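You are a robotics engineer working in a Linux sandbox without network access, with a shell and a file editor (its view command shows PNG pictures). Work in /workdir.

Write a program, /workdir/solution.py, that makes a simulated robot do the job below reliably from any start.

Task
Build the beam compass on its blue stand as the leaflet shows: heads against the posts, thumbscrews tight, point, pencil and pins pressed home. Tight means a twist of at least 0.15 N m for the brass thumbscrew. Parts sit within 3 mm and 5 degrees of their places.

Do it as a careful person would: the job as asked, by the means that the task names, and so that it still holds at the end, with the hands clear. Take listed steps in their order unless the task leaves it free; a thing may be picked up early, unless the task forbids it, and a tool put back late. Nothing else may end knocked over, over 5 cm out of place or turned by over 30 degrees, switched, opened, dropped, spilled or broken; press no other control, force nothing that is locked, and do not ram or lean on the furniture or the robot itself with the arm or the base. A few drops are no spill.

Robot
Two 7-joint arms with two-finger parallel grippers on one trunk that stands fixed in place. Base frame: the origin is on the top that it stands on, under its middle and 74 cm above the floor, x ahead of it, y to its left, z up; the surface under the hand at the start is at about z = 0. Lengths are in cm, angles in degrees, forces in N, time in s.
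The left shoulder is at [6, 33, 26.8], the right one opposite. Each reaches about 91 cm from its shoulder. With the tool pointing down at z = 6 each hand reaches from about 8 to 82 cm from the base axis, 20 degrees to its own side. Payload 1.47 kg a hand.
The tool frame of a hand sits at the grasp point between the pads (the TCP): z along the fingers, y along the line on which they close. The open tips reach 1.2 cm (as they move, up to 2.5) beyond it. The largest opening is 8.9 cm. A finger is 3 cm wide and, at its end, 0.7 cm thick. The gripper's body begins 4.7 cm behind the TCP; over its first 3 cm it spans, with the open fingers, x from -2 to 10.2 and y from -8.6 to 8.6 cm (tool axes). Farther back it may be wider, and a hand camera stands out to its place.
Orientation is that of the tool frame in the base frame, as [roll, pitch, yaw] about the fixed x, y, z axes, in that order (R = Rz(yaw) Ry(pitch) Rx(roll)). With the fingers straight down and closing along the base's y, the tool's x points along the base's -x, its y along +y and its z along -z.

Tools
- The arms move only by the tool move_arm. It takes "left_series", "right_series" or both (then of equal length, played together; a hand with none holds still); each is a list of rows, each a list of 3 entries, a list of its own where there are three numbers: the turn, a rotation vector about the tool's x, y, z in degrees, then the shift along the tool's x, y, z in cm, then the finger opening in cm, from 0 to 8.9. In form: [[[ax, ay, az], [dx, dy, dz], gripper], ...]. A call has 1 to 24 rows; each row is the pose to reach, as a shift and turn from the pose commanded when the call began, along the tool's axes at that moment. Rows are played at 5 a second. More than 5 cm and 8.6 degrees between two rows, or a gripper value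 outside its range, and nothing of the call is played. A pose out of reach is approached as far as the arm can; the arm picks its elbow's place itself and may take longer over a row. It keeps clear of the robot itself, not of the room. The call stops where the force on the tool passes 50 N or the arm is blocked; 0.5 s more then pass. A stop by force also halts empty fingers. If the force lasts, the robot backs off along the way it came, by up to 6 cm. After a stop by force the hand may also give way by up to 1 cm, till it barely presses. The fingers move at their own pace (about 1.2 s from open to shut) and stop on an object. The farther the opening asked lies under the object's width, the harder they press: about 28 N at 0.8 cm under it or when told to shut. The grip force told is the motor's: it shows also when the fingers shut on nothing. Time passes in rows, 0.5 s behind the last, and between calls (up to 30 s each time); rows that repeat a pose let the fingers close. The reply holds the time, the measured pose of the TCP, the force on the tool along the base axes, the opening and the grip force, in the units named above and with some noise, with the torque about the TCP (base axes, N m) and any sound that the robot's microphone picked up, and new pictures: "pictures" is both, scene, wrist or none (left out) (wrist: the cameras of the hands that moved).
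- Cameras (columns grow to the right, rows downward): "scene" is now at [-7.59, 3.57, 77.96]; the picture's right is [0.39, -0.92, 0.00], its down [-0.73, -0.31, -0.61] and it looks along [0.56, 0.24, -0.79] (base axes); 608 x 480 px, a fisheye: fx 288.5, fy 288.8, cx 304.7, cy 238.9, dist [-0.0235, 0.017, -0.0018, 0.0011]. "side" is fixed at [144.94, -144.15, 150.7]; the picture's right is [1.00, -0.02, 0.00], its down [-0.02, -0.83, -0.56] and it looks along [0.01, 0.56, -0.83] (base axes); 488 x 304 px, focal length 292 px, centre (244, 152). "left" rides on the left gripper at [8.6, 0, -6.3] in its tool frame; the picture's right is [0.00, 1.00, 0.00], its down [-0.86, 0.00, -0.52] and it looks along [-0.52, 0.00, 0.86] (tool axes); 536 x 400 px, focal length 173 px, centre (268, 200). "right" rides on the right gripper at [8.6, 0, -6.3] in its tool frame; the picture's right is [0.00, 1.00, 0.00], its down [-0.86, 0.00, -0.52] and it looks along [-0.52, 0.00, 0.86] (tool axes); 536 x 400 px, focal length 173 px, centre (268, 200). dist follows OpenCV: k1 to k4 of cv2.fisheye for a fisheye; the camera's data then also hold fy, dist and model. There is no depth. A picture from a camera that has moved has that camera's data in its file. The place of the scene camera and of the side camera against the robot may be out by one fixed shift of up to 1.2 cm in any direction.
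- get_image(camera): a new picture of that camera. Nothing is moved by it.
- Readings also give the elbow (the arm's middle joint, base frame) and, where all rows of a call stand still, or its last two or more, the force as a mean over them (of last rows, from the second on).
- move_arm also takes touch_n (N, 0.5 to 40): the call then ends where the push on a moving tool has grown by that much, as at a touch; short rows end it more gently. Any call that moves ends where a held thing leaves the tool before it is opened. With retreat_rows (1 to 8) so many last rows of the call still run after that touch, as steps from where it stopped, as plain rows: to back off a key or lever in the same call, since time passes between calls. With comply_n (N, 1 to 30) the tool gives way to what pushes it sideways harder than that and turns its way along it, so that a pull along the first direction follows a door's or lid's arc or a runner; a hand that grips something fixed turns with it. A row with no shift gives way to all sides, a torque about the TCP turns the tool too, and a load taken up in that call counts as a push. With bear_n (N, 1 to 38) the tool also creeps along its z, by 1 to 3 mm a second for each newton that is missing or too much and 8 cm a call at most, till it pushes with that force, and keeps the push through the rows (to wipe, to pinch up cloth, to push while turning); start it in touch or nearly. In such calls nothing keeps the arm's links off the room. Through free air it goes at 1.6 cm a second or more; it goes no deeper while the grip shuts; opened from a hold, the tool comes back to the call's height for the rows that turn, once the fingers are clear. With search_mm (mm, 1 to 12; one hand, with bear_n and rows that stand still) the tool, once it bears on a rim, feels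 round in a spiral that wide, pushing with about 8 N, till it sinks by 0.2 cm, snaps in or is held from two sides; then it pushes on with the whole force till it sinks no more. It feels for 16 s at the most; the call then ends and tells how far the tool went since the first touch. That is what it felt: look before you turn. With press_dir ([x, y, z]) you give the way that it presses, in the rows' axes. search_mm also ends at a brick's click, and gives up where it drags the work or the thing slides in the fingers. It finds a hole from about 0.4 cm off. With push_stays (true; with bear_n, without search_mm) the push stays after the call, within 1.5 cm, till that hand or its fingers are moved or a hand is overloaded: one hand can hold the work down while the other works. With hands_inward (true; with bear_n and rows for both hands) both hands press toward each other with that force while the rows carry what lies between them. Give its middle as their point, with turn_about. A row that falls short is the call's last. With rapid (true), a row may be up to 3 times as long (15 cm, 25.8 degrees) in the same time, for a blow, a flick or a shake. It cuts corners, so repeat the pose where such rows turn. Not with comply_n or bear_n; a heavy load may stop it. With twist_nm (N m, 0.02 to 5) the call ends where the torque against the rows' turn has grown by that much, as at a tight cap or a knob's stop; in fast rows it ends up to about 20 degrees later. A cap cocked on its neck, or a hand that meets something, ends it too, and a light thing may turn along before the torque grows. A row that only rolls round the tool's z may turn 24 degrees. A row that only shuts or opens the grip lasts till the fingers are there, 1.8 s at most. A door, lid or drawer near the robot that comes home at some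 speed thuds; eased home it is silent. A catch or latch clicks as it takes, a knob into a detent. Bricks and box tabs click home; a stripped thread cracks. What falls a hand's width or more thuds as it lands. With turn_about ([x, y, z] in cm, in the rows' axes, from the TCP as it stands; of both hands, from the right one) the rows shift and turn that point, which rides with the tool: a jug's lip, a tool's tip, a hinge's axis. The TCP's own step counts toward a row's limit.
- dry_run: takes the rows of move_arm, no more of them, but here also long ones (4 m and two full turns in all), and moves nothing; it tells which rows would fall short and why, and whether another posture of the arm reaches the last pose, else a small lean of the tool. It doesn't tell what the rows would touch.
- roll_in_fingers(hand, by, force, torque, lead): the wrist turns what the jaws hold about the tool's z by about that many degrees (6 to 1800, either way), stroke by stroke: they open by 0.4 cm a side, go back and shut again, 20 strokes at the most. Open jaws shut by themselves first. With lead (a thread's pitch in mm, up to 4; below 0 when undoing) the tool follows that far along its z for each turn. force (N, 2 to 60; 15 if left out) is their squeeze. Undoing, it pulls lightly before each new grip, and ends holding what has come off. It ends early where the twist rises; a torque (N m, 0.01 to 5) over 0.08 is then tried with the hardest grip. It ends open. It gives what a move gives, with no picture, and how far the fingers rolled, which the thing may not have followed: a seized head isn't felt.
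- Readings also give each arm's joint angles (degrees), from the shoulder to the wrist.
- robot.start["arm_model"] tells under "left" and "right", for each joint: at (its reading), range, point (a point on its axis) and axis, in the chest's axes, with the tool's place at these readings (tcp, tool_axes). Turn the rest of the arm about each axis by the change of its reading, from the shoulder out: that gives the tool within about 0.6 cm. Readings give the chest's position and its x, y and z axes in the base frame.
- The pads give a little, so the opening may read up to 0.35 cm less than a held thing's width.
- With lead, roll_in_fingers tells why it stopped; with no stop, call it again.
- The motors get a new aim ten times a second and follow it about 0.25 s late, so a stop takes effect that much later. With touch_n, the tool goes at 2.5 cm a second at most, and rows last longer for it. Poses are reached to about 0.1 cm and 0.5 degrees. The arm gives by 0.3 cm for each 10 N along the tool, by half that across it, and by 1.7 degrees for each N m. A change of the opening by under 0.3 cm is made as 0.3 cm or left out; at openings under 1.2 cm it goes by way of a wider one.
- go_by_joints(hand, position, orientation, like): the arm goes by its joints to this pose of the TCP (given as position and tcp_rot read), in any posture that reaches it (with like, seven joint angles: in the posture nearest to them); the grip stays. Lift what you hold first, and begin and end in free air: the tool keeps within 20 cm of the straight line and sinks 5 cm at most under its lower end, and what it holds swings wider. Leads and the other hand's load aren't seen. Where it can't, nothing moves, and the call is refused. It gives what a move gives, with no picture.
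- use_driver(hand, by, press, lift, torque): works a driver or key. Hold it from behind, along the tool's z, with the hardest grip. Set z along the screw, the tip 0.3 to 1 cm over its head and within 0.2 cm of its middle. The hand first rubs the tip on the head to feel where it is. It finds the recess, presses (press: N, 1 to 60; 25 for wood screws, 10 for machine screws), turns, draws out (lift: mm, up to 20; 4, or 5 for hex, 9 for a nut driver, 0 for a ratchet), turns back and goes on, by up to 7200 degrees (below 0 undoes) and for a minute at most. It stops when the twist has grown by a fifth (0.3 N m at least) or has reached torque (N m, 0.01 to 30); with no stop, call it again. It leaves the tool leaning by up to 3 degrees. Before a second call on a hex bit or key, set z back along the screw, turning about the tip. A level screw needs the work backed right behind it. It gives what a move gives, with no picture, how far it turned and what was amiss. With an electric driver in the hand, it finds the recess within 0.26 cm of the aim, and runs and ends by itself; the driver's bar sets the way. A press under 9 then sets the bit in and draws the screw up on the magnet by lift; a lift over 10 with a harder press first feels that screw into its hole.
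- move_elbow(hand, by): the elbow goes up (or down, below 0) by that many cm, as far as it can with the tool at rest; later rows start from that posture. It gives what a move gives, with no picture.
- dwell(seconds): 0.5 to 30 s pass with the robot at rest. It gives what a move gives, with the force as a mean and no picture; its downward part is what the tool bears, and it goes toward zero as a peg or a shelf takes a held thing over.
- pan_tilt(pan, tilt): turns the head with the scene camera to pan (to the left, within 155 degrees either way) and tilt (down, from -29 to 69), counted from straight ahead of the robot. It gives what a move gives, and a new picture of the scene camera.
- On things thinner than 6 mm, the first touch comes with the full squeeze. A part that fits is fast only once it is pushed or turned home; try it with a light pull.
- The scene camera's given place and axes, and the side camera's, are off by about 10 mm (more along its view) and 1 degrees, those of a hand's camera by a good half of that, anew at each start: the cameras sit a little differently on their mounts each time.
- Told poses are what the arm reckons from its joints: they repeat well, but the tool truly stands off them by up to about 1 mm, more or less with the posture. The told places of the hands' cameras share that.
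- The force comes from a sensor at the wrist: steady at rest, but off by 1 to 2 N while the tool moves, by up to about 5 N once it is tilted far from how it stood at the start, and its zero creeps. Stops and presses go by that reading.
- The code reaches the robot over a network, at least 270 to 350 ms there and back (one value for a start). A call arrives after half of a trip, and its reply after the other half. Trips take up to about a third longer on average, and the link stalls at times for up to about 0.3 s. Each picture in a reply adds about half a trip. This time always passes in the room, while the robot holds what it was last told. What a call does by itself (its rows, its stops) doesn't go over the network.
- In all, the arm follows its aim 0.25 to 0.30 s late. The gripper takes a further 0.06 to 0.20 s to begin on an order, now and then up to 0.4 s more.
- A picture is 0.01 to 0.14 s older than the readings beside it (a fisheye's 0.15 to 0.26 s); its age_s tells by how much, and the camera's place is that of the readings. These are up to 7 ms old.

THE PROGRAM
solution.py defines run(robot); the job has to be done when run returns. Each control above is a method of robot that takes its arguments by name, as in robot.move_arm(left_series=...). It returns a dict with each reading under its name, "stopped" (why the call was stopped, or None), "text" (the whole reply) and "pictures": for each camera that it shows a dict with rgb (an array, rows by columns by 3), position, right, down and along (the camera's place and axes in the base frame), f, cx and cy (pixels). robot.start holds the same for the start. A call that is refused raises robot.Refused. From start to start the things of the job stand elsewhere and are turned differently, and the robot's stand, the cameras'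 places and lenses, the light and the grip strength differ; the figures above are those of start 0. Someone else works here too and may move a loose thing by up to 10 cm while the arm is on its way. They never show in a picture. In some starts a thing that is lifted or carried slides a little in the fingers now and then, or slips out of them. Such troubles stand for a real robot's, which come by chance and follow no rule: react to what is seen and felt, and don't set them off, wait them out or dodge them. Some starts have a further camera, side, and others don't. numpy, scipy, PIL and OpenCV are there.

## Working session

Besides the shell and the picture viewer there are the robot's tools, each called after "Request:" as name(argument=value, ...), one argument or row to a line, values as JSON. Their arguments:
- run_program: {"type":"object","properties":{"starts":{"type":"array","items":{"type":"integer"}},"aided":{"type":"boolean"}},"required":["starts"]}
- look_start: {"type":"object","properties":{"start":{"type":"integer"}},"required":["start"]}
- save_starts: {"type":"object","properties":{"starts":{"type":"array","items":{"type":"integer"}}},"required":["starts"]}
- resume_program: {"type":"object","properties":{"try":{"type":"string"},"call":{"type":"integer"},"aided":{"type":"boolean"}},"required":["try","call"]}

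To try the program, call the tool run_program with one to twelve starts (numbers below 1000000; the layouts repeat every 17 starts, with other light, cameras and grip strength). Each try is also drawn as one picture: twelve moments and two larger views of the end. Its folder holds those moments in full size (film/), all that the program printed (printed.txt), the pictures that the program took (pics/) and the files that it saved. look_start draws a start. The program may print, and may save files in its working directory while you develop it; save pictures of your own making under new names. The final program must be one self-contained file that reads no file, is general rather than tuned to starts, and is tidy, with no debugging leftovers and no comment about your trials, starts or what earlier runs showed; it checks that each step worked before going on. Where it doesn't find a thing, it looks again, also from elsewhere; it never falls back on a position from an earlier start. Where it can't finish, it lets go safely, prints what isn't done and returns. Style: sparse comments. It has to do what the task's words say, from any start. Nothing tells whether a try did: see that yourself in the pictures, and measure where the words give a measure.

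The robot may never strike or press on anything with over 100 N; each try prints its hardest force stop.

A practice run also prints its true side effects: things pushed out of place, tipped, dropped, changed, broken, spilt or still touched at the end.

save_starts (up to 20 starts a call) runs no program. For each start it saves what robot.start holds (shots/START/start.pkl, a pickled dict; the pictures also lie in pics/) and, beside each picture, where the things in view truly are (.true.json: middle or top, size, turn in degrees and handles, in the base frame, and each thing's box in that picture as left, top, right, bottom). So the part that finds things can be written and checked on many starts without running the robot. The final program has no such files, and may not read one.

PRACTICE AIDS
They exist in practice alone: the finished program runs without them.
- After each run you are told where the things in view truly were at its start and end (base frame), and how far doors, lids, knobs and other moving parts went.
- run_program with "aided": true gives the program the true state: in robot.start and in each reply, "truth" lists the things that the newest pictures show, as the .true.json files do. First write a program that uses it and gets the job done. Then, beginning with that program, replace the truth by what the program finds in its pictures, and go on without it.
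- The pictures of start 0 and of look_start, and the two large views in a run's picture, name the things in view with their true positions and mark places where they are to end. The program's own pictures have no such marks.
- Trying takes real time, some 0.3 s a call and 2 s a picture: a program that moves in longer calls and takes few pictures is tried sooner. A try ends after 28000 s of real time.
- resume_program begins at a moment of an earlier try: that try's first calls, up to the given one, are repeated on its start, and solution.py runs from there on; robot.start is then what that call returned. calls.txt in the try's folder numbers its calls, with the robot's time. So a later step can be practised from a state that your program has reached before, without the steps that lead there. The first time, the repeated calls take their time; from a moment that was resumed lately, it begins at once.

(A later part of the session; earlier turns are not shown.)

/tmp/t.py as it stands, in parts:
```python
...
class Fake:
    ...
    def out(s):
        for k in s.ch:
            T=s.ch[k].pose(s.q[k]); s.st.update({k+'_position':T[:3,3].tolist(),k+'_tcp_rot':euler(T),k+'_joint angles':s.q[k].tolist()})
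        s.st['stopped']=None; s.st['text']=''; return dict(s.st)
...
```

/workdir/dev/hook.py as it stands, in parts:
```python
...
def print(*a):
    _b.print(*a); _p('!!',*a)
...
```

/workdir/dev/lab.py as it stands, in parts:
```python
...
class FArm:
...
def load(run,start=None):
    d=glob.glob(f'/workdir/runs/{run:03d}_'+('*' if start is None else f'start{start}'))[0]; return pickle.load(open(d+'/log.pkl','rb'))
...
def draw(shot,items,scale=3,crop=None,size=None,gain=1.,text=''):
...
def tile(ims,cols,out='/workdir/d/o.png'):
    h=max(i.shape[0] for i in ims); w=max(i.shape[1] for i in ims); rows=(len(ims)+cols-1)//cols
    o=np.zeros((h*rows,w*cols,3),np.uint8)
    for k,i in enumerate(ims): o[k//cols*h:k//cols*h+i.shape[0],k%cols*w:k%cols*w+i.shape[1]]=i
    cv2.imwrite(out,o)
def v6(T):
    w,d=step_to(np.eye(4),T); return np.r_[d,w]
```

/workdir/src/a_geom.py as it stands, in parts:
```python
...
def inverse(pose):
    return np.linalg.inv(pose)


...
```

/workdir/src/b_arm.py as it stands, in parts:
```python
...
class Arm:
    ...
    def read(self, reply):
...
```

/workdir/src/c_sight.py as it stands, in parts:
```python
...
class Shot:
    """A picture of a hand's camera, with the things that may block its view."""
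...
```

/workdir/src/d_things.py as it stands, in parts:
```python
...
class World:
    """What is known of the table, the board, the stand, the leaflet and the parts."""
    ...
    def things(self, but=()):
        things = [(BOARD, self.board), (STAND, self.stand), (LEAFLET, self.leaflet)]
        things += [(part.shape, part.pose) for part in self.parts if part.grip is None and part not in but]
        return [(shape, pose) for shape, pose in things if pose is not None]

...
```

```bash
cd /workdir && grep -v "^   shot" runs/031_start2/trace.txt | sed -n '250,520p' | awk '/l insert/{n++; if(n<34 && n>2) next} {print}' | cut -c1-180
```

```text
      l insert {'touch_n': 2.5} off [ 0.05 -0.    1.32] at [40.2  16.5  14.46] F [ 4.8 -3.2  2.6] w 2.31  TOUCH 
      l insert {'bear_n': 5} off [-0.    0.   -0.01] at [40.2  16.5  14.45] F [ 4.5 -2.9  4.7] w 2.31   
!! the left thumbscrew: it does not find its hole
      l lay {'touch_n': 3} off [ 0.09 -0.1  -0.11] at [35.75 40.35  5.09] F [0.4 0.1 0.1] w 2.31   
      l lay {'touch_n': 3} off [ 0.06 -0.1   0.93] at [35.71 40.35  4.37] F [ 0.6 -0.2  0.7] w 2.31  TOUCH 
      sight 0.51 0.07 thumbscrew [ 39.48  42.56   0.96  19.44 -71.88  25.67] m=0.49 [105, 106, 107] err [ 0.03 -0.05 -0.15] tilt 74
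      sight 0.33 0.07 0.07 0.04 pencil [48.64 28.04  0.66 -0.24  0.53  0.57] m=0.44 [105, 106, 107] err [ 0.08 -0.05 -0.24] tilt 1
      sight 0.28 0.28 0.23 0.20 stop pin [ 25.17  20.06   2.26   0.42 179.98  -0.06] m=0.31 [105, 106, 107] err [-22.43 -22.24  -0.33] tilt 90
      sight 0.55 0.55 0.08 thumbscrew [ 39.48  42.63   1.13  19.59 -72.61  26.26] m=0.55 [108, 109] err [ 0.03 -0.   -0.  ] tilt 74
   plan the left thumbscrew 1.1s ('pick', array([36.07, 40.63,  3.89]), array([-179.72,  -15.59, -149.53]), 'put z', array([-0.87, -0.49, -0.01]), 'x', array([-0.01,  0.  ,  1.  ])
      confirm d=[-0.03 -0.09 -0.02] thumbscrew [ 39.45  42.55   1.12  19.9  -72.61  26.64] m=0.49 [110] err [ 0.01 -0.1  -0.02] tilt 74
      l pick {'touch_n': 5} off [ 0.03  0.03 -0.  ] at [36.31 40.69  4.83] F [0.5 0.  0.4] w 3.6   
      l pick {'touch_n': 5} off [ 0.    0.06 -0.02] at [36.05 40.58  3.85] F [ 0.4 -0.1  0.7] w 3.6   
      confirm d=[-0.    0.02 -0.01] thumbscrew [ 39.44  42.58   1.1   20.11 -72.53  26.95] m=0.41 [110, 111] err [ 0.   -0.08 -0.03] tilt 74
      r holding {'touch_n': 3} off [ 0.04 -0.05  0.59] at [38.9  -1.75 10.95] F [-0.1 -0.4  0.8] w 0.0  TOUCH 
      r holding {'bear_n': 15, 'push_stays': True, 'comply_n': 1} off [ 0.07  0.11 -0.02] at [38.97 -1.64 10.93] F [ 0.  -1.1 14.9] w 0.0   
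      check_grip d=[-0.01 -0.03  0.01] thumbscrew [39.88 19.6  13.77 -0.41 -0.52 29.1 ] m=0.44 [113] err [-0.04 -0.09 -0.02] tilt 0
      locate d=[-0.11  0.02  0.03] compass stand [38.79  5.01  0.01 -0.    0.02 -0.12] m=0.39 [112, 113, 114] err [-0.01 -0.09  0.01] tilt 0
      locate d=[ 0.09 -0.03 -0.03] red [38.82 15.44  5.7  -0.45 -0.65 -0.35] m=0.75 [112, 113, 114] err [-0.05 -0.15 -0.09] tilt 0
      check_grip d=[-0.    0.01 -0.01] thumbscrew [38.84 15.48 10.51 -0.11 -0.73 29.13] m=0.41 [114] err [ 0.02 -0.02  0.02] tilt 0
      l insert {'bear_n': 5} off [ 0.01 -0.   -0.  ] at [40.18 16.33 13.39] F [ 4.3 -3.3  4.9] w 2.31   
      locate d=[ 0.11  0.03 -0.03] compass stand [38.9   5.04 -0.02 -0.05 -0.06 -0.22] m=0.42 [115, 116] err [ 0.09 -0.06 -0.01] tilt 0
      locate d=[-0.1   0.02  0.13] red [38.82 15.5   5.81  0.02  0.08  0.05] m=0.66 [115, 116] err [ 0.07 -0.   -0.09] tilt 0
      inspect d=[ 0.03  0.01 -0.07] thumbscrew [38.84 15.49  8.76 -0.37  0.35  0.05] m=0.47 [115, 116] err [ 0.05  0.01 -0.13] tilt 0
      inspect d=[ 0.02  0.01 -0.05] thumbscrew [38.84 15.49  8.76 -0.36  0.33  0.05] m=0.47 [115, 116] err [ 0.05  0.01 -0.14] tilt 0
      inspect d=[0.   0.01 0.31] thumbscrew [38.82 15.5   8.72 -0.17  0.12  0.05] m=0.47 [115, 116] err [ 0.03  0.01 -0.18] tilt 0
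      roll 1130.0 7 None [38.97 15.58 13.58] [179.7  -0.1 129.3]
      roll 437.0 5 the twist at the wrist rose to the torque asked for [38.96 15.75 13.51] [-179.4    0.3  -96.2]
      locate d=[ 0.03  0.03 -0.  ] compass stand [38.92  5.07 -0.02 -0.02 -0.   -0.2 ] m=0.43 [117, 118] err [ 0.12 -0.03 -0.02] tilt 0
      locate d=[0.06 0.28 0.09] red [38.91 15.82  5.89 -0.22 -0.07 -0.79] m=0.61 [117, 118] err [ 0.06  0.01 -0.01] tilt 0
      inspect d=[ 0.03  0.02 -0.34] thumbscrew [38.92 15.85  8.42 -0.27  0.26 -0.79] m=0.51 [117, 118] err [ 0.13  0.06 -0.08] tilt 0
      inspect d=[ 0.03  0.02 -0.47] thumbscrew [38.93 15.85  8.43 -0.24  0.28 -0.79] m=0.51 [117, 118] err [ 0.14  0.06 -0.07] tilt 0
      inspect d=[ 0.02  0.02 -0.09] thumbscrew [38.92 15.85  8.41 -0.29  0.2  -0.79] m=0.51 [117, 118] err [ 0.13  0.06 -0.09] tilt 0
== step press the point t=1397 cpu 104 real 2940
      sight 0.51 0.50 0.37 0.29 steel [ 48.45 -17.93   0.67  -0.74   1.27   1.08] m=0.32 [119, 120] err [-0.06  0.02 -0.23] tilt 1
   plan the point 2.5s ('pick', array([ 48.89, -18.2 ,   9.71]), array([178.53,   0.01, -58.92]), 'put z', array([-0., -0., -1.]), 'x', array([ 1.  , -0.02, -0.  ]), 'grip', array(
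      confirm d=[ 0.02  0.02 -0.  ] steel [ 48.47 -17.91   0.67   0.92   1.59 121.08] m=0.27 [121] err [-0.04  0.04 -0.23] tilt 1
      r pick {'touch_n': 5} off [ 0.07 -0.04  0.01] at [ 49.   -18.2   10.72] F [-0.1 -0.6  0.6] w 2.4   
      r pick {'touch_n': 5} off [-0.02  0.01  0.01] at [ 48.89 -18.17   9.72] F [-0.2 -0.4  0.9] w 2.4   
      confirm d=[-0.06 -0.02  0.02] steel [ 48.41 -17.92   0.69   0.97   1.47 120.89] m=0.24 [121, 122] err [-0.1   0.02 -0.21] tilt 1
      l holding {'touch_n': 3} off [ 0.02 -0.01  0.6 ] at [38.97 11.77 10.95] F [0.  0.1 0.7] w 0.0  TOUCH 
      l holding {'bear_n': 15, 'push_stays': True, 'comply_n': 1} off [ 0.   -0.01 -0.01] at [38.97 11.76 10.94] F [ 0.7 -1.5 13.1] w 0.0   
      check_grip d=[-0.05  0.02  0.04] steel [ 41.54  -8.71  14.08   0.52   0.37 178.9 ] m=0.18 [124] err [-0.14  0.01 -0.12] tilt 0
!! the point: it has slid in the fingers
      r lay {'touch_n': 3} off [-0.   -0.03  0.01] at [ 39.36 -17.28  11.21] F [-0.4 -0.4  0.5] w 1.2   
      r lay {'touch_n': 3} off [-0.    0.03  0.3 ] at [ 39.36 -17.23   9.73] F [ 0.1 -0.6  1.3] w 1.2  TOUCH 
      sight 0.53 0.17 0.06 0.03 steel [  39.47  -18.96    1.07 -103.09  -30.88 -112.38] m=0.53 [125, 126, 127, 128] err [-0.1   0.13  0.01] tilt 86
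      sight 0.67 0.39 0.29 0.29 stop pin [ 40.71 -31.41   1.6   94.76 -48.61  94.5 ] m=0.70 [125, 126, 127, 128] err [-0.05  0.01  0.1 ] tilt 90
      sight 0.55 0.55 0.47 0.41 steel [  39.56  -19.12    1.08 -103.57  -31.76 -110.71] m=0.55 [129, 130] err [-0.05  0.03 -0.05] tilt 86
   plan the point 0.8s ('pick', array([ 46.03, -14.71,   3.71]), array([-179.75,   -3.9 ,   34.35]), 'put z', array([-0.86,  0.51, -0.  ]), 'x', array([0., 0., 1.]), 'grip', array(
      confirm d=[-0.   -0.07 -0.01] steel [  39.56  -19.2     1.07 -103.46  -31.94 -110.57] m=0.42 [131] err [-0.05 -0.04 -0.06] tilt 86
      r pick {'touch_n': 5} off [-0.06  0.02  0.02] at [ 45.91 -14.78   4.72] F [-0.3 -0.4  0.8] w 2.37   
      r pick {'touch_n': 5} off [ 0.06  0.   -0.04] at [ 46.08 -14.76   3.66] F [-0.1 -0.4  0.7] w 2.37   
      confirm d=[-0.02  0.05 -0.01] steel [  39.54  -19.15    1.04 -103.24  -31.81 -110.83] m=0.47 [131, 132] err [-0.07  0.01 -0.07] tilt 86
      l holding {'touch_n': 3} off [ 0.09 -0.03  0.48] at [38.93 11.71 10.94] F [0.1 0.3 0.7] w 0.0  TOUCH 
      l holding {'bear_n': 15, 'push_stays': True, 'comply_n': 1} off [ 0.02 -0.03 -0.02] at [38.95 11.68 10.92] F [ 2.5 -0.8 12.3] w 0.0   
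      check_grip d=[ 0.03  0.01 -0.02] steel [ 45.73  -4.57  14.11  -0.15   0.13 -31.1 ] m=0.24 [134] err [-0.06  0.03 -0.09] tilt 1
      locate d=[ 0.08 -0.03 -0.08] compass stand [38.89  5.01  0.   -0.05  0.02 -0.09] m=0.45 [133, 134, 135] err [ 0.09 -0.09  0.  ] tilt 0
      locate d=[-0.06 -0.03  0.01] dark [38.82 -5.71  5.97 -0.08  0.39 -1.29] m=0.75 [133, 134, 135] err [ 0.08 -0.04  0.06] tilt 0
      check_grip d=[-0.  0. -0.] steel [ 41.64  -5.64  10.78   0.01   0.25 -31.1 ] m=0.24 [135] err [-0.04  0.05 -0.12] tilt 1
      r insert {'touch_n': 2.5} off [-0.03 -0.01  0.01] at [43.43 -6.86 16.77] F [ 0.1 -0.5  0.2] w 1.2   
      r insert {'touch_n': 6} off [ 0.03 -0.02 -0.03] at [43.45 -6.87 11.48] F [-0.6 -0.4 -0.1] w 1.2   
      locate d=[-0.08  0.06  0.05] compass stand [38.82  5.08  0.05  0.03  0.01 -0.17] m=0.60 [136, 137] err [ 0.02 -0.03  0.05] tilt 0
      locate d=[ 0.07  0.   -0.05] dark [38.79 -5.65  5.95 -0.05  0.65 -1.18] m=0.66 [136, 137] err [0.06 0.02 0.04] tilt 1
      inspect d=[ 0.02 -0.02 -0.19] steel [41.55 -5.69  3.3   0.58  1.24 -1.17] m=0.43 [136, 137] err [ 0.03 -0.03 -0.1 ] tilt 1
      inspect d=[ 0.02 -0.02 -0.18] steel [41.55 -5.69  3.29  0.54  1.24 -1.17] m=0.43 [136, 137] err [ 0.03 -0.03 -0.11] tilt 1
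      inspect d=[ 0.02 -0.01 -0.07] steel [41.55 -5.7   3.25  0.3   1.19 -1.17] m=0.43 [136, 137] err [ 0.03 -0.02 -0.15] tilt 1
      l holding {'touch_n': 3} off [0.   0.01 0.53] at [38.84 11.78 10.96] F [0.2 0.  0.3] w 0.0  TOUCH 
      l holding {'bear_n': 15, 'push_stays': True, 'comply_n': 1} off [ 0.01 -0.01 -0.02] at [38.85 11.77 10.94] F [ 1.8  1.2 13.3] w 0.0   
      r press {'touch_n': 3} off [0.03 0.03 2.18] at [41.75 -5.74 13.9 ] F [-0.3 -0.3  0.8] w 0.0  TOUCH 
      r press {'bear_n': 10, 'comply_n': 1} off [ 0.08  0.04 -0.06] at [41.83 -5.7  13.84] F [-1.3 -0.9 11.5] w 0.0   
      r press {'bear_n': 18, 'comply_n': 1} off [-0.01  0.02  0.31] at [41.84 -5.67 13.8 ] F [ 0.  -0.7 18. ] w 0.0   
      HEARD snap
      r press {'bear_n': 26, 'comply_n': 1} off [ 0.   -0.04  0.43] at [41.84 -5.7  13.69] F [-0.4 -0.8 27. ] w 0.0   snap
      locate d=[-0.05  0.   -0.02] compass stand [38.77  5.08  0.03  0.03 -0.05 -0.06] m=0.65 [138, 139] err [-0.03 -0.02  0.03] tilt 0
      locate d=[ 0.01 -0.01 -0.03] dark [38.74 -5.65  5.91  0.03  1.35 -1.29] m=0.68 [138, 139] err [ 0.03  0.02 -0.02] tilt 2
      inspect d=[ 0.01 -0.03 -0.12] steel [41.46 -5.68  3.16  0.83  1.8  -1.28] m=0.42 [138, 139] err [-0.01 -0.04 -0.14] tilt 2
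      inspect d=[ 0.02 -0.03 -0.22] steel [41.46 -5.68  3.19  0.91  1.86 -1.28] m=0.42 [138, 139] err [-0.01 -0.05 -0.12] tilt 2
      inspect d=[ 0.02 -0.03 -0.09] steel [41.46 -5.68  3.16  0.79  1.85 -1.28] m=0.41 [138, 139] err [-0.01 -0.04 -0.14] tilt 2
== step press the pencil t=1743 cpu 119 real 3299
      sight 0.43 0.43 0.07 pencil [48.45 28.05  0.61 -0.62  1.46  5.18] m=0.43 [140, 141] err [-0.05  0.   -0.29] tilt 1
   plan the pencil 2.2s ('pick', array([48.86, 28.57,  9.64]), array([-178.99,    1.22,   65.19]), 'put z', array([ 0., -0., -1.]), 'x', array([ 1.  , -0.01,  0.  ]), 'grip', array
      confirm d=[-0.05 -0.15 -0.02] pencil [  48.41   27.89    0.59   -1.83   -0.17 -114.62] m=0.52 [142] err [-0.11 -0.15 -0.31] tilt 1
      l pick {'touch_n': 5} off [ 0.01 -0.02  0.03] at [48.82 28.44 10.65] F [0.  0.3 0. ] w 2.4   
      l pick {'touch_n': 5} off [ 0.02 -0.03  0.  ] at [48.81 28.42  9.62] F [0.2 0.2 0.3] w 2.4   
      confirm d=[-0.04 -0.11  0.  ] pencil [  48.4    27.76    0.59   -1.63   -0.67 -114.28] m=0.56 [142, 143] err [-0.15 -0.26 -0.31] tilt 1
      r holding {'touch_n': 3} off [ 0.04 -0.01  0.54] at [38.79 -1.63 10.95] F [ 0.1 -0.6  0.5] w 0.0  TOUCH 
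      r holding {'bear_n': 15, 'push_stays': True, 'comply_n': 1} off [-0.02  0.06 -0.02] at [38.77 -1.57 10.93] F [ 0.1 -0.7 15.1] w 0.0   
      check_grip d=[-0.01  0.02  0.01] pencil [ 41.45  12.79  14.08   0.47   0.69 179.2 ] m=0.52 [145] err [-0.23  0.02 -0.32] tilt 0
      locate d=[ 0.01 -0.06 -0.12] compass stand [38.77  5.01 -0.08 -0.14 -0.01 -0.21] m=0.45 [144, 145, 146] err [-0.03 -0.08 -0.08] tilt 0
      locate d=[ 0.01  0.07 -0.04] red [38.76 15.83  5.78 -0.38  0.39 -0.52] m=0.62 [144, 145, 146] err [-0.08  0.03 -0.13] tilt 0
      check_grip d=[-0.01  0.01  0.  ] pencil [ 41.48  15.86  10.76   0.12  -0.29 179.2 ] m=0.44 [146] err [-0.22  0.05 -0.34] tilt 1
      l insert {'touch_n': 2.5} off [ 0.03 -0.01  0.05] at [42.1  15.86 17.62] F [0.2 0.3 0.2] w 1.2   
      l insert {'touch_n': 6} off [-0.09  0.    0.02] at [41.95 15.83 12.34] F [-0.4  0.   0.3] w 1.17   
      locate d=[ 0.05 -0.22  0.05] compass stand [38.82  4.79 -0.04 -0.06 -0.04 -0.16] m=0.50 [147, 148] err [ 0.02 -0.31 -0.04] tilt 0
      locate d=[ 0.05  0.18 -0.01] red [38.83 15.8   5.85 -0.17  1.15 -1.18] m=0.52 [147, 148] err [ 0.01 -0.02 -0.07] tilt 1
      inspect d=[ 0.    0.02 -0.05] pencil [41.56 15.69  3.35 -1.03  1.47 -1.19] m=0.32 [147, 148] err [-0.04 -0.04 -0.06] tilt 1
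      inspect d=[ 0.    0.02 -0.01] pencil [41.55 15.69  3.34 -1.02  1.55 -1.19] m=0.32 [147, 148] err [-0.04 -0.04 -0.06] tilt 1
      inspect d=[-0.01 -0.01 -0.01] pencil [41.57 15.74  3.19 -0.03  1.13 -1.18] m=0.37 [147, 148] err [-0.05 -0.06 -0.22] tilt 1
      r holding {'touch_n': 3} off [-0.03  0.04  0.59] at [38.77 -1.86 10.94] F [-0.4 -0.7  1.1] w 0.0  TOUCH 
      r holding {'bear_n': 15, 'push_stays': True, 'comply_n': 1} off [ 0.02  0.03 -0.02] at [38.79 -1.83 10.92] F [-0.1  0.3 15.2] w 0.0   
      l press {'touch_n': 3} off [ 0.03 -0.03  2.26] at [41.76 15.72 13.86] F [0.2 0.1 1.4] w 0.0  TOUCH 
      l press {'bear_n': 10, 'comply_n': 1} off [ 0.07 -0.03 -0.07] at [41.83 15.69 13.79] F [0.3 1.1 9.2] w 0.0   
      HEARD snap
      l press {'bear_n': 18, 'comply_n': 1} off [0.05 0.05 0.16] at [41.88 15.72 13.67] F [-0.2  1.3 18.6] w 0.0   snap
      locate d=[-0.03 -0.06 -0.16] compass stand [38.8   4.73 -0.2  -0.04 -0.17 -0.12] m=0.51 [149, 150] err [-0.01 -0.26 -0.19] tilt 0
      locate d=[ 0.03 -0.02  0.03] red [38.8  15.71  5.73 -0.13  1.34 -1.  ] m=0.60 [149, 150] err [-0.01 -0.1  -0.2 ] tilt 2
      inspect d=[ 0.01 -0.   -0.05] pencil [41.52 15.65  2.99 -0.32  1.82 -1.  ] m=0.40 [149, 150] err [ 0.04 -0.13 -0.31] tilt 2
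      inspect d=[ 0.01  0.01 -0.2 ] pencil [41.52 15.64  3.02 -0.52  1.84 -1.01] m=0.39 [149, 150] err [ 0.05 -0.12 -0.28] tilt 2
      inspect d=[ 0.01 -0.   -0.09] pencil [41.52 15.65  2.98 -0.31  1.8  -1.  ] m=0.40 [149, 150] err [ 0.04 -0.13 -0.32] tilt 2
== step press the right pin t=1864 cpu 123 real 3524
      sight 0.67 0.67 0.37 0.35 stop pin [ 40.74 -31.45   1.56  95.47 -48.55  94.51] m=0.67 [151, 152] err [-0.01 -0.03  0.05] tilt 90
   plan the right pin 0.6s ('pick', array([ 42.17, -33.4 ,   3.63]), array([-179.97,    0.6 ,  -53.89]), 'put z', array([ 0.,  1., -0.]), 'x', array([-0.,  0.,  1.]), 'grip', array
      confirm d=[ 0.01  0.02 -0.  ] stop pin [ 40.75 -31.43   1.55  95.68 -48.27  94.8 ] m=0.61 [153] err [-0.   -0.01  0.04] tilt 90
      r pick {'touch_n': 5} off [-0.   -0.03 -0.02] at [ 42.19 -33.42   4.61] F [-0.1 -0.8  0.5] w 2.4   
      r pick {'touch_n': 5} off [-0.03 -0.03 -0.02] at [ 42.16 -33.41   3.61] F [ 0.1 -1.   0.5] w 2.4   
      confirm d=[-0.01 -0.   -0.02] stop pin [ 40.73 -31.44   1.53  96.   -47.81  95.27] m=0.51 [153, 154] err [-0.01 -0.01  0.02] tilt 90
      l holding {'touch_n': 3} off [-0.03  0.01  0.76] at [38.75 11.45 10.94] F [0.3 0.3 0.6] w 0.0  TOUCH 
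      l holding {'bear_n': 15, 'push_stays': True, 'comply_n': 1} off [-0.02 -0.   -0.02] at [38.73 11.45 10.92] F [ 1.5  0.2 14.8] w 0.0   
      check_grip d=[-0.   -0.01 -0.01] stop pin [ 41.86 -13.06  12.87   0.06  -0.21 -90.1 ] m=0.37 [156] err [0.06 0.05 0.06] tilt 0
      locate d=[0.05 0.3  0.07] compass stand [38.86  5.04 -0.12  0.01 -0.19  0.05] m=0.45 [155, 156, 157] err [ 0.04  0.04 -0.12] tilt 0
      locate d=[-0.09  0.01  0.02] beam [38.78  5.05  6.6  -0.08 -0.13 -0.15] m=0.55 [155, 156, 157] err [-0.02  0.05 -0.1 ] tilt 0
      check_grip d=[-0.   -0.01 -0.01] stop pin [ 38.83 -10.08   9.57   0.07  -0.18 -90.  ] m=0.40 [157] err [0.03 0.02 0.06] tilt 0
      r insert {'touch_n': 2.5} off [-0.02  0.03  0.9 ] at [ 38.71 -11.77  10.97] F [ 0.7 -0.7  0.3] w 1.17  TOUCH 
      r insert {'bear_n': 14} off [-0.   -0.02 -0.47] at [ 38.71 -11.79  10.5 ] F [ 0.8 -3.8 13.4] w 1.17   
      locate d=[-0.05  0.05  0.15] compass stand [38.81  5.11  0.03  0.2  -0.23 -0.09] m=0.55 [158, 159] err [-0.01 -0.01  0.03] tilt 0
      locate d=[ 0.05  0.03 -0.05] beam [38.77  5.13  6.71  0.31 -0.07 -0.07] m=0.56 [158, 159] err [-0.03  0.13  0.01] tilt 2
      inspect d=[ 0.06 -0.   -0.17] stop pin [38.81 -9.68  8.02  0.13  0.49 -0.07] m=0.57 [158, 159] err [ 0.02  0.12 -0.09] tilt 1
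      inspect d=[0.06 0.02 0.05] stop pin [38.81 -9.66  7.97  0.07  0.52 -0.07] m=0.58 [158, 159] err [ 0.02  0.14 -0.14] tilt 1
      inspect d=[0.07 0.04 0.36] stop pin [38.81 -9.64  7.92  0.08  0.53 -0.07] m=0.57 [158, 159] err [ 0.02  0.16 -0.19] tilt 1
      l holding {'touch_n': 3} off [-0.03  0.01  0.5 ] at [38.74 11.78 10.93] F [0.5 0.4 0.5] w 0.0  TOUCH 
      l holding {'bear_n': 15, 'push_stays': True, 'comply_n': 1} off [ 0.   -0.03 -0.04] at [38.74 11.75 10.89] F [ 1.8 -0.3 14.6] w 0.0   
      r press {'touch_n': 3} off [ 0.04 -0.03  1.45] at [38.87 -9.7  12.71] F [ 0.2 -0.8  1.1] w 0.0  TOUCH 
      r press {'bear_n': 10, 'comply_n': 1} off [ 0.14  0.06 -0.01] at [39.01 -9.64 12.7 ] F [-0.4 -1.   9.9] w 0.0   
      r press {'bear_n': 18, 'comply_n': 1} off [-0.03 -0.04  0.2 ] at [38.99 -9.66 12.6 ] F [ 0.  -0.8 16.6] w 0.0   
      HEARD snap
      r press {'bear_n': 26, 'comply_n': 1} off [-0.15 -0.    0.13] at [38.84 -9.65 12.23] F [-0.4 -1.1  2. ] w 0.0 stopped in row 4 (right hand): the force on the tool passed its 
      locate d=[-0.02 -0.    0.01] compass stand [38.78  5.11  0.04  0.2  -0.18 -0.03] m=0.60 [160, 161] err [-0.03 -0.01  0.04] tilt 0
      locate d=[ 0.01 -0.04  0.01] beam [38.76  5.08  6.73  0.24  0.05  0.02] m=0.58 [160, 161] err [-0.04  0.08  0.03] tilt 1
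      inspect d=[ 0.04 -0.02 -0.35] stop pin [38.8  -9.74  7.63  0.41  0.25  0.02] m=0.55 [160, 161] err [0.01 0.05 0.02] tilt 1
      inspect d=[ 0.04 -0.02 -0.34] stop pin [38.8  -9.74  7.63  0.37  0.22  0.02] m=0.55 [160, 161] err [0.01 0.06 0.02] tilt 1
      inspect d=[ 0.04  0.   -0.02] stop pin [38.8  -9.72  7.58  0.33  0.23  0.02] m=0.53 [160, 161] err [ 0.01  0.08 -0.03] tilt 1
== step press the left pin t=1989 cpu 127 real 3745
      sight 0.63 0.62 0.32 0.32 stop pin [ 47.63  41.18   1.35 -66.54 -71.54 -66.18] m=0.63 [162, 163] err [-0.05 -0.03 -0.16] tilt 90
   plan the left pin 0.6s ('pick', array([47.45, 43.59,  3.59]), array([179.9 ,   0.42,  94.05]), 'put z', array([ 0., -1., -0.]), 'x', array([ 0., -0.,  1.]), 'grip', array([2.25,
      confirm d=[ 0.01 -0.09 -0.01] stop pin [ 47.64  41.1    1.34 -66.39 -71.58 -66.08] m=0.56 [164] err [-0.04 -0.12 -0.17] tilt 90
      l pick {'touch_n': 5} off [ 0.   -0.05 -0.01] at [47.46 43.46  4.56] F [0.5 0.3 0.1] w 2.4   
      l pick {'touch_n': 5} off [ 0.01 -0.03 -0.01] at [47.47 43.47  3.56] F [0.4 0.6 0.4] w 2.4   
      confirm d=[ 0.   -0.02  0.01] stop pin [ 47.65  41.07   1.34 -65.86 -71.79 -65.67] m=0.51 [164, 165] err [-0.04 -0.14 -0.16] tilt 90
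      r holding {'touch_n': 3} off [-0.01  0.    0.55] at [38.73 -1.63 10.94] F [-0.2 -0.8  1.2] w 0.0  TOUCH 
      r holding {'bear_n': 15, 'push_stays': True, 'comply_n': 1} off [ 0.01  0.08 -0.03] at [38.74 -1.55 10.91] F [-0.9 -0.5 16.9] w 0.0   
      check_grip d=[ 0.03 -0.01  0.01] stop pin [35.72 22.78 13.05  0.01 -0.13 89.8 ] m=0.32 [167] err [ 0.02 -0.13 -0.16] tilt 0
      locate d=[ 0.1  -0.12 -0.17] compass stand [38.87  4.98 -0.13  0.1  -0.1  -0.1 ] m=0.42 [166, 167, 168] err [ 0.07 -0.13 -0.13] tilt 0
      locate d=[0.   0.11 0.13] beam [38.86  5.08  6.69 -0.08  0.14 -0.04] m=0.57 [166, 167, 168] err [ 0.07 -0.02 -0.01] tilt 0
      check_grip d=[ 0.01 -0.03  0.03] stop pin [38.79 19.88  9.75  0.43 -0.3  89.9 ] m=0.40 [168] err [ 0.09 -0.13 -0.16] tilt 0
      l insert {'touch_n': 2.5} off [-0.03 -0.07  0.75] at [38.82 22.09 10.78] F [ 3.4 -4.   1.6] w 1.17  TOUCH 
      l insert {'bear_n': 14} off [-0.02 -0.03 -0.45] at [38.8  22.06 10.33] F [ 4.1 -2.1 12.8] w 1.17   
      locate d=[-0.07  0.04  0.05] compass stand [38.8   5.01 -0.09  0.01 -0.1  -0.19] m=0.45 [169, 170] err [-0.01 -0.09 -0.08] tilt 0
      locate d=[-0.05 -0.09  0.01] beam [38.74  5.03  6.74 -0.49  0.22 -0.26] m=0.45 [169, 170] err [-0.06  0.04  0.04] tilt 2
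      inspect d=[ 0.04 -0.01  0.01] stop pin [38.85 19.82  8.02 -0.95  0.48 -0.26] m=0.42 [169, 170] err [ 0.06 -0.06 -0.09] tilt 3
      inspect d=[ 0.04 -0.02  0.06] stop pin [38.84 19.81  7.98 -1.1   0.55 -0.26] m=0.42 [169, 170] err [ 0.05 -0.07 -0.13] tilt 3
      inspect d=[ 0.05 -0.07  0.28] stop pin [38.86 19.76  7.83 -1.01  0.38 -0.26] m=0.43 [169, 170] err [ 0.07 -0.12 -0.28] tilt 3
      r holding {'touch_n': 3} off [ 0.04 -0.01  0.66] at [38.8  -1.7  10.95] F [ 0.1 -1.   1.4] w 0.0  TOUCH 
      r holding {'bear_n': 15, 'push_stays': True, 'comply_n': 1} off [ 0.02  0.09 -0.03] at [38.82 -1.61 10.92] F [ 0.2 -1.5 15.6] w 0.0   
      l press {'touch_n': 3} off [ 0.02 -0.05  1.61] at [38.89 19.75 12.72] F [0.3 0.7 0.4] w 0.0  TOUCH 
      l press {'bear_n': 10, 'comply_n': 1} off [ 0.13 -0.06 -0.07] at [39.02 19.69 12.65] F [-0.1  0.4 10.2] w 0.0   
      HEARD snap
      l press {'bear_n': 18, 'comply_n': 1} off [-0.07 -0.01 -0.12] at [38.95 19.67 12.22] F [-1.4  2.1 18.7] w 0.0   snap
      locate d=[ 0.03 -0.01 -0.09] compass stand [38.82  5.   -0.17  0.   -0.03 -0.21] m=0.52 [171, 172] err [ 0.02 -0.1  -0.17] tilt 0
      locate d=[-0.01 -0.06 -0.03] beam [38.76  4.96  6.63 -0.63  0.34 -0.29] m=0.44 [171, 172] err [-0.04 -0.03 -0.07] tilt 2
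      inspect d=[ 0.05 -0.01 -0.31] stop pin [38.88 19.77  7.43 -0.6   0.41 -0.29] m=0.42 [171, 172] err [-0.01 -0.02 -0.18] tilt 1
      inspect d=[ 0.05 -0.   -0.33] stop pin [38.88 19.77  7.44 -0.6   0.44 -0.29] m=0.41 [171, 172] err [-0.01 -0.02 -0.17] tilt 1
      inspect d=[ 0.04 -0.04 -0.03] stop pin [38.88 19.73  7.36 -0.54  0.37 -0.29] m=0.43 [171, 172] err [-0.02 -0.06 -0.25] tilt 1
!! The compass is built.
```

```bash
cd /workdir && sed -n '/step tighten the right/,$p' runs/031_start5/trace.txt | head -40 | cut -c1-220; grep -n "slide\|comply" dev/x1[0-3].py dev/x[5-9].py | head -30
```

```text
== step tighten the right thumbscrew t=819 cpu 98 real 1558
   shot 83 r t=830 tighten>insert>fetch>find>close_ups>look
   shot 84 r t=834 tighten>insert>fetch>find>close_ups>look
      sight 0.58 0.58 0.19 0.09 thumbscrew [ 39.89 -22.33   1.35   5.31 -72.08   7.6 ] m=0.58 [83, 84] err [-0.09 -0.03  0.29] tilt 73
   plan the right thumbscrew 1.1s ('pick', array([ 36.09, -22.9 ,   4.25]), array([-179.81,  -17.79, -171.39]), 'put z', array([-0.86,  0.51,  0.01]), 'x', array([ 0.01, -0.  ,  1.  ]), 'grip', array([1.59, 0.  , 4.55]))
   shot 85 r t=842 tighten>insert>fetch>pick
      confirm d=[ 0.02  0.02 -0.02] thumbscrew [ 39.91 -22.27   1.34   5.99 -72.27   8.49] m=0.50 [85] err [-0.07 -0.01  0.27] tilt 73
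      r pick {'touch_n': 5} off [ 0.04 -0.04  0.05] at [ 36.44 -22.9    5.23] F [ 0.5 -0.5 -0.6] w 3.6   
      r pick {'touch_n': 5} off [-0.07 -0.03 -0.02] at [ 36.04 -22.94   4.21] F [ 0.5 -0.7 -0.6] w 3.6   
   shot 86 r t=848 tighten>insert>fetch>pick
      confirm d=[-0.04 -0.01 -0.09] thumbscrew [ 39.87 -22.29   1.25   5.91 -72.35   8.35] m=0.50 [85, 86] err [-0.11 -0.02  0.18] tilt 73
!! the right thumbscrew: the right arm finds no free way
      r lay {'touch_n': 3} off [-0.02  0.01  0.01] at [ 36.04 -22.91   5.42] F [ 0.5 -0.4 -1.3] w 2.33   
      r lay {'touch_n': 3} off [0.   0.   0.46] at [ 36.06 -22.92   4.1 ] F [ 0.9 -0.5 -0.7] w 2.33  TOUCH 
   shot 87 r t=875 survey>look
   shot 88 r t=880 survey>look
   shot 89 r t=885 survey>look
   shot 90 r t=890 survey>look
      sight 0.49 0.22 0.10 thumbscrew [ 39.89 -22.22   1.14   6.31 -73.33   8.57] m=0.47 [87, 88, 89, 90] err [-0.1   0.03  0.04] tilt 74
      sight 0.58 0.26 0.23 0.20 steel [ 48.47 -17.85   0.9    0.19  -0.09   0.16] m=0.35 [87, 88, 89, 90] err [-0.14  0.04 -0.  ] tilt 1
      sight 0.63 0.38 0.28 0.27 stop pin [ 43.7  -26.42   1.51  25.8  -87.35  25.75] m=0.65 [87, 88, 89, 90] err [-0.11 -0.01  0.01] tilt 90
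   shot 91 r t=898 tighten>insert>fetch>find>close_ups>look
   shot 92 r t=902 tighten>insert>fetch>find>close_ups>look
      sight 0.57 0.57 0.20 0.09 thumbscrew [ 39.91 -22.28   1.28   5.85 -72.93   8.32] m=0.57 [91, 92] err [-0.07 -0.01  0.2 ] tilt 74
   plan the right thumbscrew 1.0s ('pick', array([ 36.22, -22.88,   4.61]), array([-179.75,  -16.91, -170.58]), 'put z', array([-0.86,  0.5 ,  0.01]), 'x', array([ 0.01, -0.  ,  1.  ]), 'grip', array([2.09, 0.  , 4.55]))
   shot 93 r t=912 tighten>insert>fetch>pick
      confirm d=[ 0.06  0.02 -0.02] thumbscrew [ 39.97 -22.24   1.27   6.09 -73.15   8.59] m=0.53 [93] err [-0.02  0.01  0.17] tilt 74
      r pick {'touch_n': 5} off [-0.05 -0.05  0.01] at [ 36.5  -22.87   5.54] F [ 0.1 -0.8 -0.5] w 3.6   
      r pick {'touch_n': 5} off [0.18 0.07 0.64] at [ 36.45 -22.8    5.22] F [-0.2 -0.9 -1.1] w 3.6  TOUCH 
!! the right thumbscrew: the fingers met something on the way to it
   shot 94 r t=924 survey>look
   shot 95 r t=929 survey>look
   shot 96 r t=934 survey>look
      sight 0.45 0.25 0.20 0.20 thumbscrew [ 39.89 -22.23   1.21   6.91 -73.71   9.07] m=0.48 [94, 95, 96] err [-0.1  -0.    0.09] tilt 74
      sight 0.52 0.12 0.08 0.06 steel [ 48.48 -17.74   0.85   0.31  -0.04  -0.42] m=0.32 [94, 95, 96] err [-0.12  0.14 -0.05] tilt 1
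      sight 0.62 0.39 0.26 0.26 stop pin [ 43.67 -26.43   1.65  26.93 -87.14  26.83] m=0.64 [94, 95, 96] err [-0.13 -0.04  0.15] tilt 90
   shot 97 r t=941 tighten>insert>fetch>find>close_ups>look
   shot 98 r t=945 tighten>insert>fetch>find>close_ups>look
      sight 0.57 0.57 0.26 0.09 thumbscrew [ 39.93 -22.27   1.2    5.88 -72.67   8.12] m=0.57 [97, 98] err [-0.06  0.    0.12] tilt 74
   plan the right thumbscrew 1.1s ('pick', array([ 36.25, -22.87,   4.54]), array([-179.91,  -17.16, -170.66]), 'put z', array([-0.86,  0.5 ,  0.01]), 'x', array([ 0.01, -0.  ,  1.  ]), 'grip', array([2.09, 0.  , 4.55]))
dev/x10.py:5:        if f: a.bear(f,10,comply_n=1); show('bear %d'%f,a)
dev/x11.py:18:        a.move(shift(z=-.6)@p,cm=.1,hold=0,touch_n=1); a.bear(f,8,comply_n=1); show('bear %d'%f,a)
dev/x12.py:4:    a.bear(14,10,push_stays=True,comply_n=1); show('hold',a)
dev/x12.py:16:        a.bear(f,12,comply_n=1); show('bear %d'%f,a); print([k for k in a.reply if not k.startswith(('left','right','chest'))]); snap(robot,a,'p',['black stop pin'])
dev/x5.py:4:    a.bear(14,10,push_stays=True,comply_n=1); show('hold',a)
dev/x5.py:11:    R.move(shift(z=-.6)@put,cm=.15,hold=0,touch_n=6,comply_n=1.5); show('touch',R); R.bear(6,10,comply_n=1); show('bear',R)
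dev/x5.py:28:            st=a.move(shift(0,-s*.5*k,0)@start@G,cm=.25,hold=2,touch_n=12); show('slide',a)
```

```bash
cd /workdir && cat >> dev/lab.py <<'E'

def shots_of(run,start):
    d=glob.glob(f'/workdir/runs/{run:03d}_*start{start}')[0]; out=[]
    with open(d+'/shots.pkl','rb') as f:
        while True:
            try: out.append(pickle.load(f))
            except EOFError: return out
def world_of(e):
    w=World(); s=e['world']; w.stand,w.board,w.leaflet=s['stand'],s['board'],s['leaflet']
    for p,(a,b,c) in zip(w.parts,s['parts']): p.pose,p.grip,p.mounted=a,b,c
    return w
_ARMS={}
def reshot(e,w=None):
    w=w or world_of(e); a=_ARMS.setdefault(e['side'],FArm(e['side'])); a.pose,a.width,a.camera=e['pose'],e['width'],e['camera']
    pic=dict(e['pic']); pic['rgb']=cv2.imdecode(np.frombuffer(pic['rgb'],np.uint8),1)
    held=[(p.shape,e['pose']@inverse(p.grip)) for p in w.parts if p.grip is not None and p.side==e['side']]
    s=Shot(a,pic,w.things()+held); s.truth=e['truth']; return s
E
cat > /tmp/a.py <<'E'
exec(open('/workdir/dev/lab.py').read())
L=shots_of(31,5)
ims=[]
for n in (85,86,93,99):
    e=L[n]; w=world_of(e); s=reshot(e,w); p=w.parts[3]
    ims.append(draw(s,[(p.shape,p.pose)],1,text=str(n)))
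    print(n,e['tag'],e['joints'],v6(w.leaflet))
tile(ims,2)
E
python3 /tmp/a.py; ls runs/031_start5/film; grep -n "" runs/031_start5/calls.txt | sed -n '368,400p' | cut -c1-200
```

```text
85 tighten>insert>fetch>pick [104.2  36.9 -91.8 135.8  37.8  71.9 156.5] [ 25.86  -0.43   0.94  -0.37 -30.26  -1.54]
86 tighten>insert>fetch>pick [100.   38.  -81.8 141.3  44.3  63.2 153.1] [ 25.86  -0.43   0.94  -0.37 -30.26  -1.54]
93 tighten>insert>fetch>pick [ 113.3  -75.1  -81.1  132.7  -58.9   95.9 -122.3] [ 25.86  -0.43   0.94  -0.37 -30.26  -1.54]
99 tighten>insert>fetch>pick [ 113.3  -75.5  -81.2  132.5  -59.    96.  -122.3] [ 25.86  -0.43   0.94  -0.37 -30.26  -1.54]
00_0s.png
01_45s.png
02_87s.png
03_126s.png
04_185s.png
05_262s.png
06_369s.png
07_512s.png
08_741s.png
09_866s.png
10_1013s.png
11_1136s.png
368:368 828.1 s move_arm
369:369 830.4 s move_arm
370:370 830.8 s get_image
371:371 834.5 s move_arm
372:372 834.8 s get_image
373:373 839.1 s go_by_joints
374:374 841.6 s move_arm
375:375 841.9 s get_image
376:376 845.2 s move_arm
377:377 847.5 s move_arm
378:378 847.9 s get_image
379:379 849.4 s move_arm
380:380 851.9 s move_arm
381:381 853.5 s move_arm
382:382 856.5 s move_arm
383:383 860.6 s go_by_joints
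384:384 866.3 s move_arm
385:385 868.8 s move_arm
386:386 870.6 s move_arm
387:387 872.4 s move_arm
388:388 875.4 s go_by_joints
389:389 875.8 s get_image
390:390 879.8 s move_arm
391:391 880.1 s get_image
392:392 885.0 s move_arm
393:393 885.4 s get_image
394:394 889.5 s move_arm
395:395 889.8 s get_image
396:396 898.3 s move_arm
397:397 898.7 s get_image
398:398 902.4 s move_arm
399:399 902.7 s get_image
400:400 910.3 s go_by_joints
```

View /workdir/d/o.png

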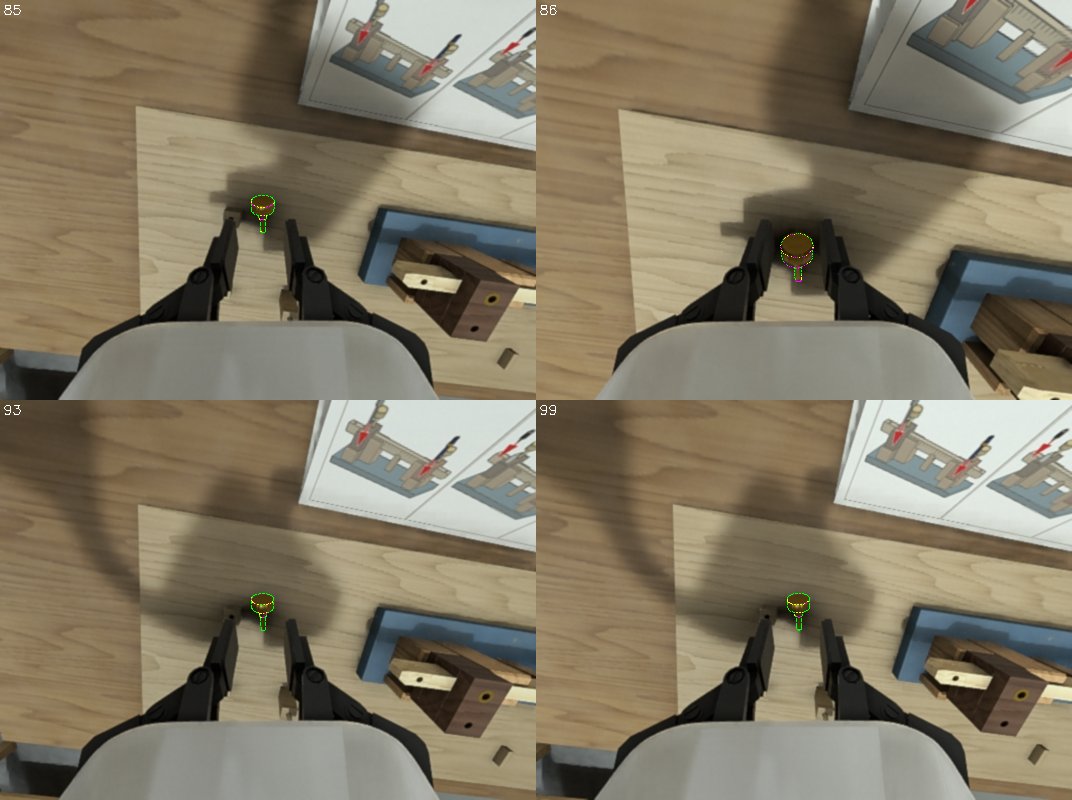

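```bash
cd /workdir && sed -n '400,425p' runs/031_start5/calls.txt; cat dev/fake.py; sed -n 1,200p dev/t_plan2.py; grep -n "pick {\|lay {\|shot 9[0-9]\|shot 1[01][0-9]" runs/031_start5/trace.txt | tail -42 | cut -c1-150
```

```text
400 910.3 s go_by_joints
401 911.8 s move_arm
402 912.1 s get_image
403 915.3 s move_arm
404 917.0 s move_arm
405 919.3 s move_arm
406 924.1 s go_by_joints
407 924.5 s get_image
408 928.6 s move_arm
409 928.9 s get_image
410 933.5 s move_arm
411 933.8 s get_image
412 941.0 s move_arm
413 941.3 s get_image
414 945.2 s move_arm
415 945.6 s get_image
416 953.0 s go_by_joints
417 954.5 s move_arm
418 954.8 s get_image
419 958.0 s move_arm
420 959.7 s move_arm
421 961.8 s move_arm
422 966.5 s go_by_joints
423 966.9 s get_image
424 970.9 s move_arm
425 971.2 s get_image
class Fake:
    class Refused(Exception): pass
    def __init__(s,n):
        s.start=pickle.load(open(f'shots/{n}/start.pkl','rb')); s.st=dict(s.start); s.t=0
        s.ch={k:Chain(s.start['arm_model'][k],np.array(s.start['chest position'])) for k in ('left','right')}
        s.q={k:np.array(s.start[k+'_joint angles'],float) for k in s.ch}
        s.out()
    def out(s):
        for k in s.ch:
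            T=s.ch[k].pose(s.q[k]); s.st.update({k+'_position':T[:3,3].tolist(),k+'_tcp_rot':euler(T),k+'_joint angles':s.q[k].tolist()})
        s.st['stopped']=None; s.st['text']=''; return dict(s.st)
    def move_arm(s,**kw):
        for k in s.ch:
            if k+'_series' in kw:
                T0=s.ch[k].pose(s.q[k])
                for w,d,g in kw[k+'_series']: s.q[k]=s.ch[k].solve(T0@shift(*d)@turn(w),s.q[k][None],6)[0][0]
                s.st[k+'_width']=g
        return s.out()
    def go_by_joints(s,hand,position,orientation,like):
        print('   jump',hand,s.q[hand].round(),np.round(like)); s.q[hand]=np.array(like); return s.out()
    def get_image(s,camera): return s.out()
exec(open('dev/lab.py').read()); exec(open('dev/fake.py').read())
import json,random
def world_of(n):
    r=Fake(n); job=Job(r); w=job.world; T={}
    for f in glob.glob(f'shots/{n}/**/*.true.json',recursive=True):
        j=json.load(open(f)); j=j if isinstance(j,list) else j.get('things',j)
        for t in j: T[t['name']+('LR'[t['centre'][1]<0] if 'screw' in t['name'] or 'pin' in t['name'] else '')]=t
    yc=T['blue pencil stub']['centre'][1]-23; w.stand=w.board=shift(39,yc,0); w.leaflet=shift(26.5,0,.9)@turn(Y*-30)
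    names=['compass beam','dark sliding head','red sliding head','brass thumbscrewR','brass thumbscrewL','steel centre point','blue pencil stub','black stop pinR','black stop pinL']
    rnd=random.Random(n)
    for p,nm in zip(w.parts,names):
        t=T.get(nm)
        if t is None: t=dict(centre=[44,yc+36*p.sign,1.5],tilt=90,yaw=0)
        if p.shape is BEAM: p.pose=shift(*t['centre'])@turn(Z*(t['yaw']-90))@shift(z=-.9)
        elif not p.round: p.pose=shift(*t['centre'])@turn(Z*(t['yaw']-90))@shift(*-p.shape.centre)
        elif t['tilt']<5: p.pose=w.holder(p)
        else: p.pose=shift(*t['centre'])@turn(Z*rnd.uniform(0,360))@turn(Y*-t['tilt'])@shift(*-p.shape.centre)
    for h in job.hands.values(): h.park()
    return job
if __name__=='__main__':
  for n in map(int,sys.argv[1:]):
    job=world_of(n); w=job.world
    for k,p in enumerate(w.parts):
        h=job.hands[p.side]; t0=time.time()
        if k==0: goals=[w.stand@shift(z=6.7)@turn(Z*s) for s in (0,180)]; off=[5*Z]; end=goals[0]
        elif k<3: goals=[w.stand@shift(0,10.45*p.sign,5.9)]; off=[8.2*Y*p.sign+5*Z,8.2*Y*p.sign]; end=goals[0]
        else: goals=[p.hole@shift(z=-p.entry)@turn(Z*s) for s in range(0,360,30)]; off=[(p.entry+5)*Z]; end=p.hole@shift(z=-p.home)
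        r=h.plan(p,goals,off)
        print(n,p.name.ljust(22),'%.1fs'%(time.time()-t0),None if r is None else (np.array(euler(r[0]@r[2])).round(),'put z',(r[3]@r[2])[:3,2],'x',(r[3]@r[2])[:3,0],'grip',r[2][:3,3]))
        p.pose=end
300:   shot 90 r t=890 survey>look
304:   shot 91 r t=898 tighten>insert>fetch>find>close_ups>look
305:   shot 92 r t=902 tighten>insert>fetch>find>close_ups>look
308:   shot 93 r t=912 tighten>insert>fetch>pick
310:      r pick {'touch_n': 5} off [-0.05 -0.05  0.01] at [ 36.5  -22.87   5.54] F [ 0.1 -0.8 -0.5] w 3.6   
311:      r pick {'touch_n': 5} off [0.18 0.07 0.64] at [ 36.45 -22.8    5.22] F [-0.2 -0.9 -1.1] w 3.6  TOUCH 
313:   shot 94 r t=924 survey>look
314:   shot 95 r t=929 survey>look
315:   shot 96 r t=934 survey>look
319:   shot 97 r t=941 tighten>insert>fetch>find>close_ups>look
320:   shot 98 r t=945 tighten>insert>fetch>find>close_ups>look
323:   shot 99 r t=954 tighten>insert>fetch>pick
325:      r pick {'touch_n': 5} off [ 0.01 -0.01  0.01] at [ 36.6  -22.81   5.48] F [ 0.3 -0.5 -1.1] w 3.6   
326:      r pick {'touch_n': 5} off [0.17 0.07 0.74] at [ 36.47 -22.78   5.25] F [ 0.5 -0.2 -1.1] w 3.6  TOUCH 
328:   shot 100 r t=966 survey>look
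329:   shot 101 r t=971 survey>look
330:   shot 102 r t=976 survey>look
334:   shot 103 r t=983 tighten>insert>fetch>find>close_ups>look
335:   shot 104 r t=988 tighten>insert>fetch>find>close_ups>look
338:   shot 105 r t=997 tighten>insert>fetch>pick
340:      r pick {'touch_n': 5} off [-0.05  0.02 -0.01] at [ 36.49 -22.82   5.56] F [ 0.3  0.2 -1.5] w 3.6   
341:      r pick {'touch_n': 5} off [0.08 0.01 0.48] at [ 36.34 -22.88   5.1 ] F [ 0.3 -0.3 -1. ] w 3.6  TOUCH 
343:   shot 106 r t=1009 survey>look
344:   shot 107 r t=1013 survey>look
345:   shot 108 r t=1018 survey>look
349:   shot 109 r t=1026 tighten>insert>fetch>find>close_ups>look
350:   shot 110 r t=1030 tighten>insert>fetch>find>close_ups>look
353:   shot 111 r t=1039 tighten>insert>fetch>pick
355:      r pick {'touch_n': 5} off [-0.03 -0.04  0.03] at [ 36.51 -22.87   5.58] F [ 0.5 -0.5 -1.2] w 3.6   
356:      r pick {'touch_n': 5} off [0.15 0.1  0.62] at [ 36.4  -22.78   5.21] F [-0.4 -0.1 -1.4] w 3.6  TOUCH 
358:   shot 112 r t=1051 survey>look
359:   shot 113 r t=1056 survey>look
360:   shot 114 r t=1060 survey>look
364:   shot 115 r t=1068 tighten>insert>fetch>find>close_ups>look
365:   shot 116 r t=1072 tighten>insert>fetch>find>close_ups>look
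368:   shot 117 r t=1082 tighten>insert>fetch>pick
370:      r pick {'touch_n': 5} off [-0.06  0.04  0.01] at [ 36.48 -22.81   5.58] F [ 0.6 -0.5 -1.1] w 3.6   
371:      r pick {'touch_n': 5} off [0.05 0.06 0.36] at [ 36.31 -22.84   4.97] F [-0.2 -0.8 -1.1] w 3.6  TOUCH 
373:   shot 118 r t=1094 survey>look
374:   shot 119 r t=1098 survey>look
385:      r pick {'touch_n': 5} off [-0.03 -0.05 -0.02] at [ 36.55 -22.88   5.55] F [ 0.5 -0.4 -1.1] w 3.6   
386:      r pick {'touch_n': 5} off [0.15 0.03 0.65] at [ 36.45 -22.86   5.26] F [ 0.  -0.5 -0.5] w 3.6  TOUCH 
```

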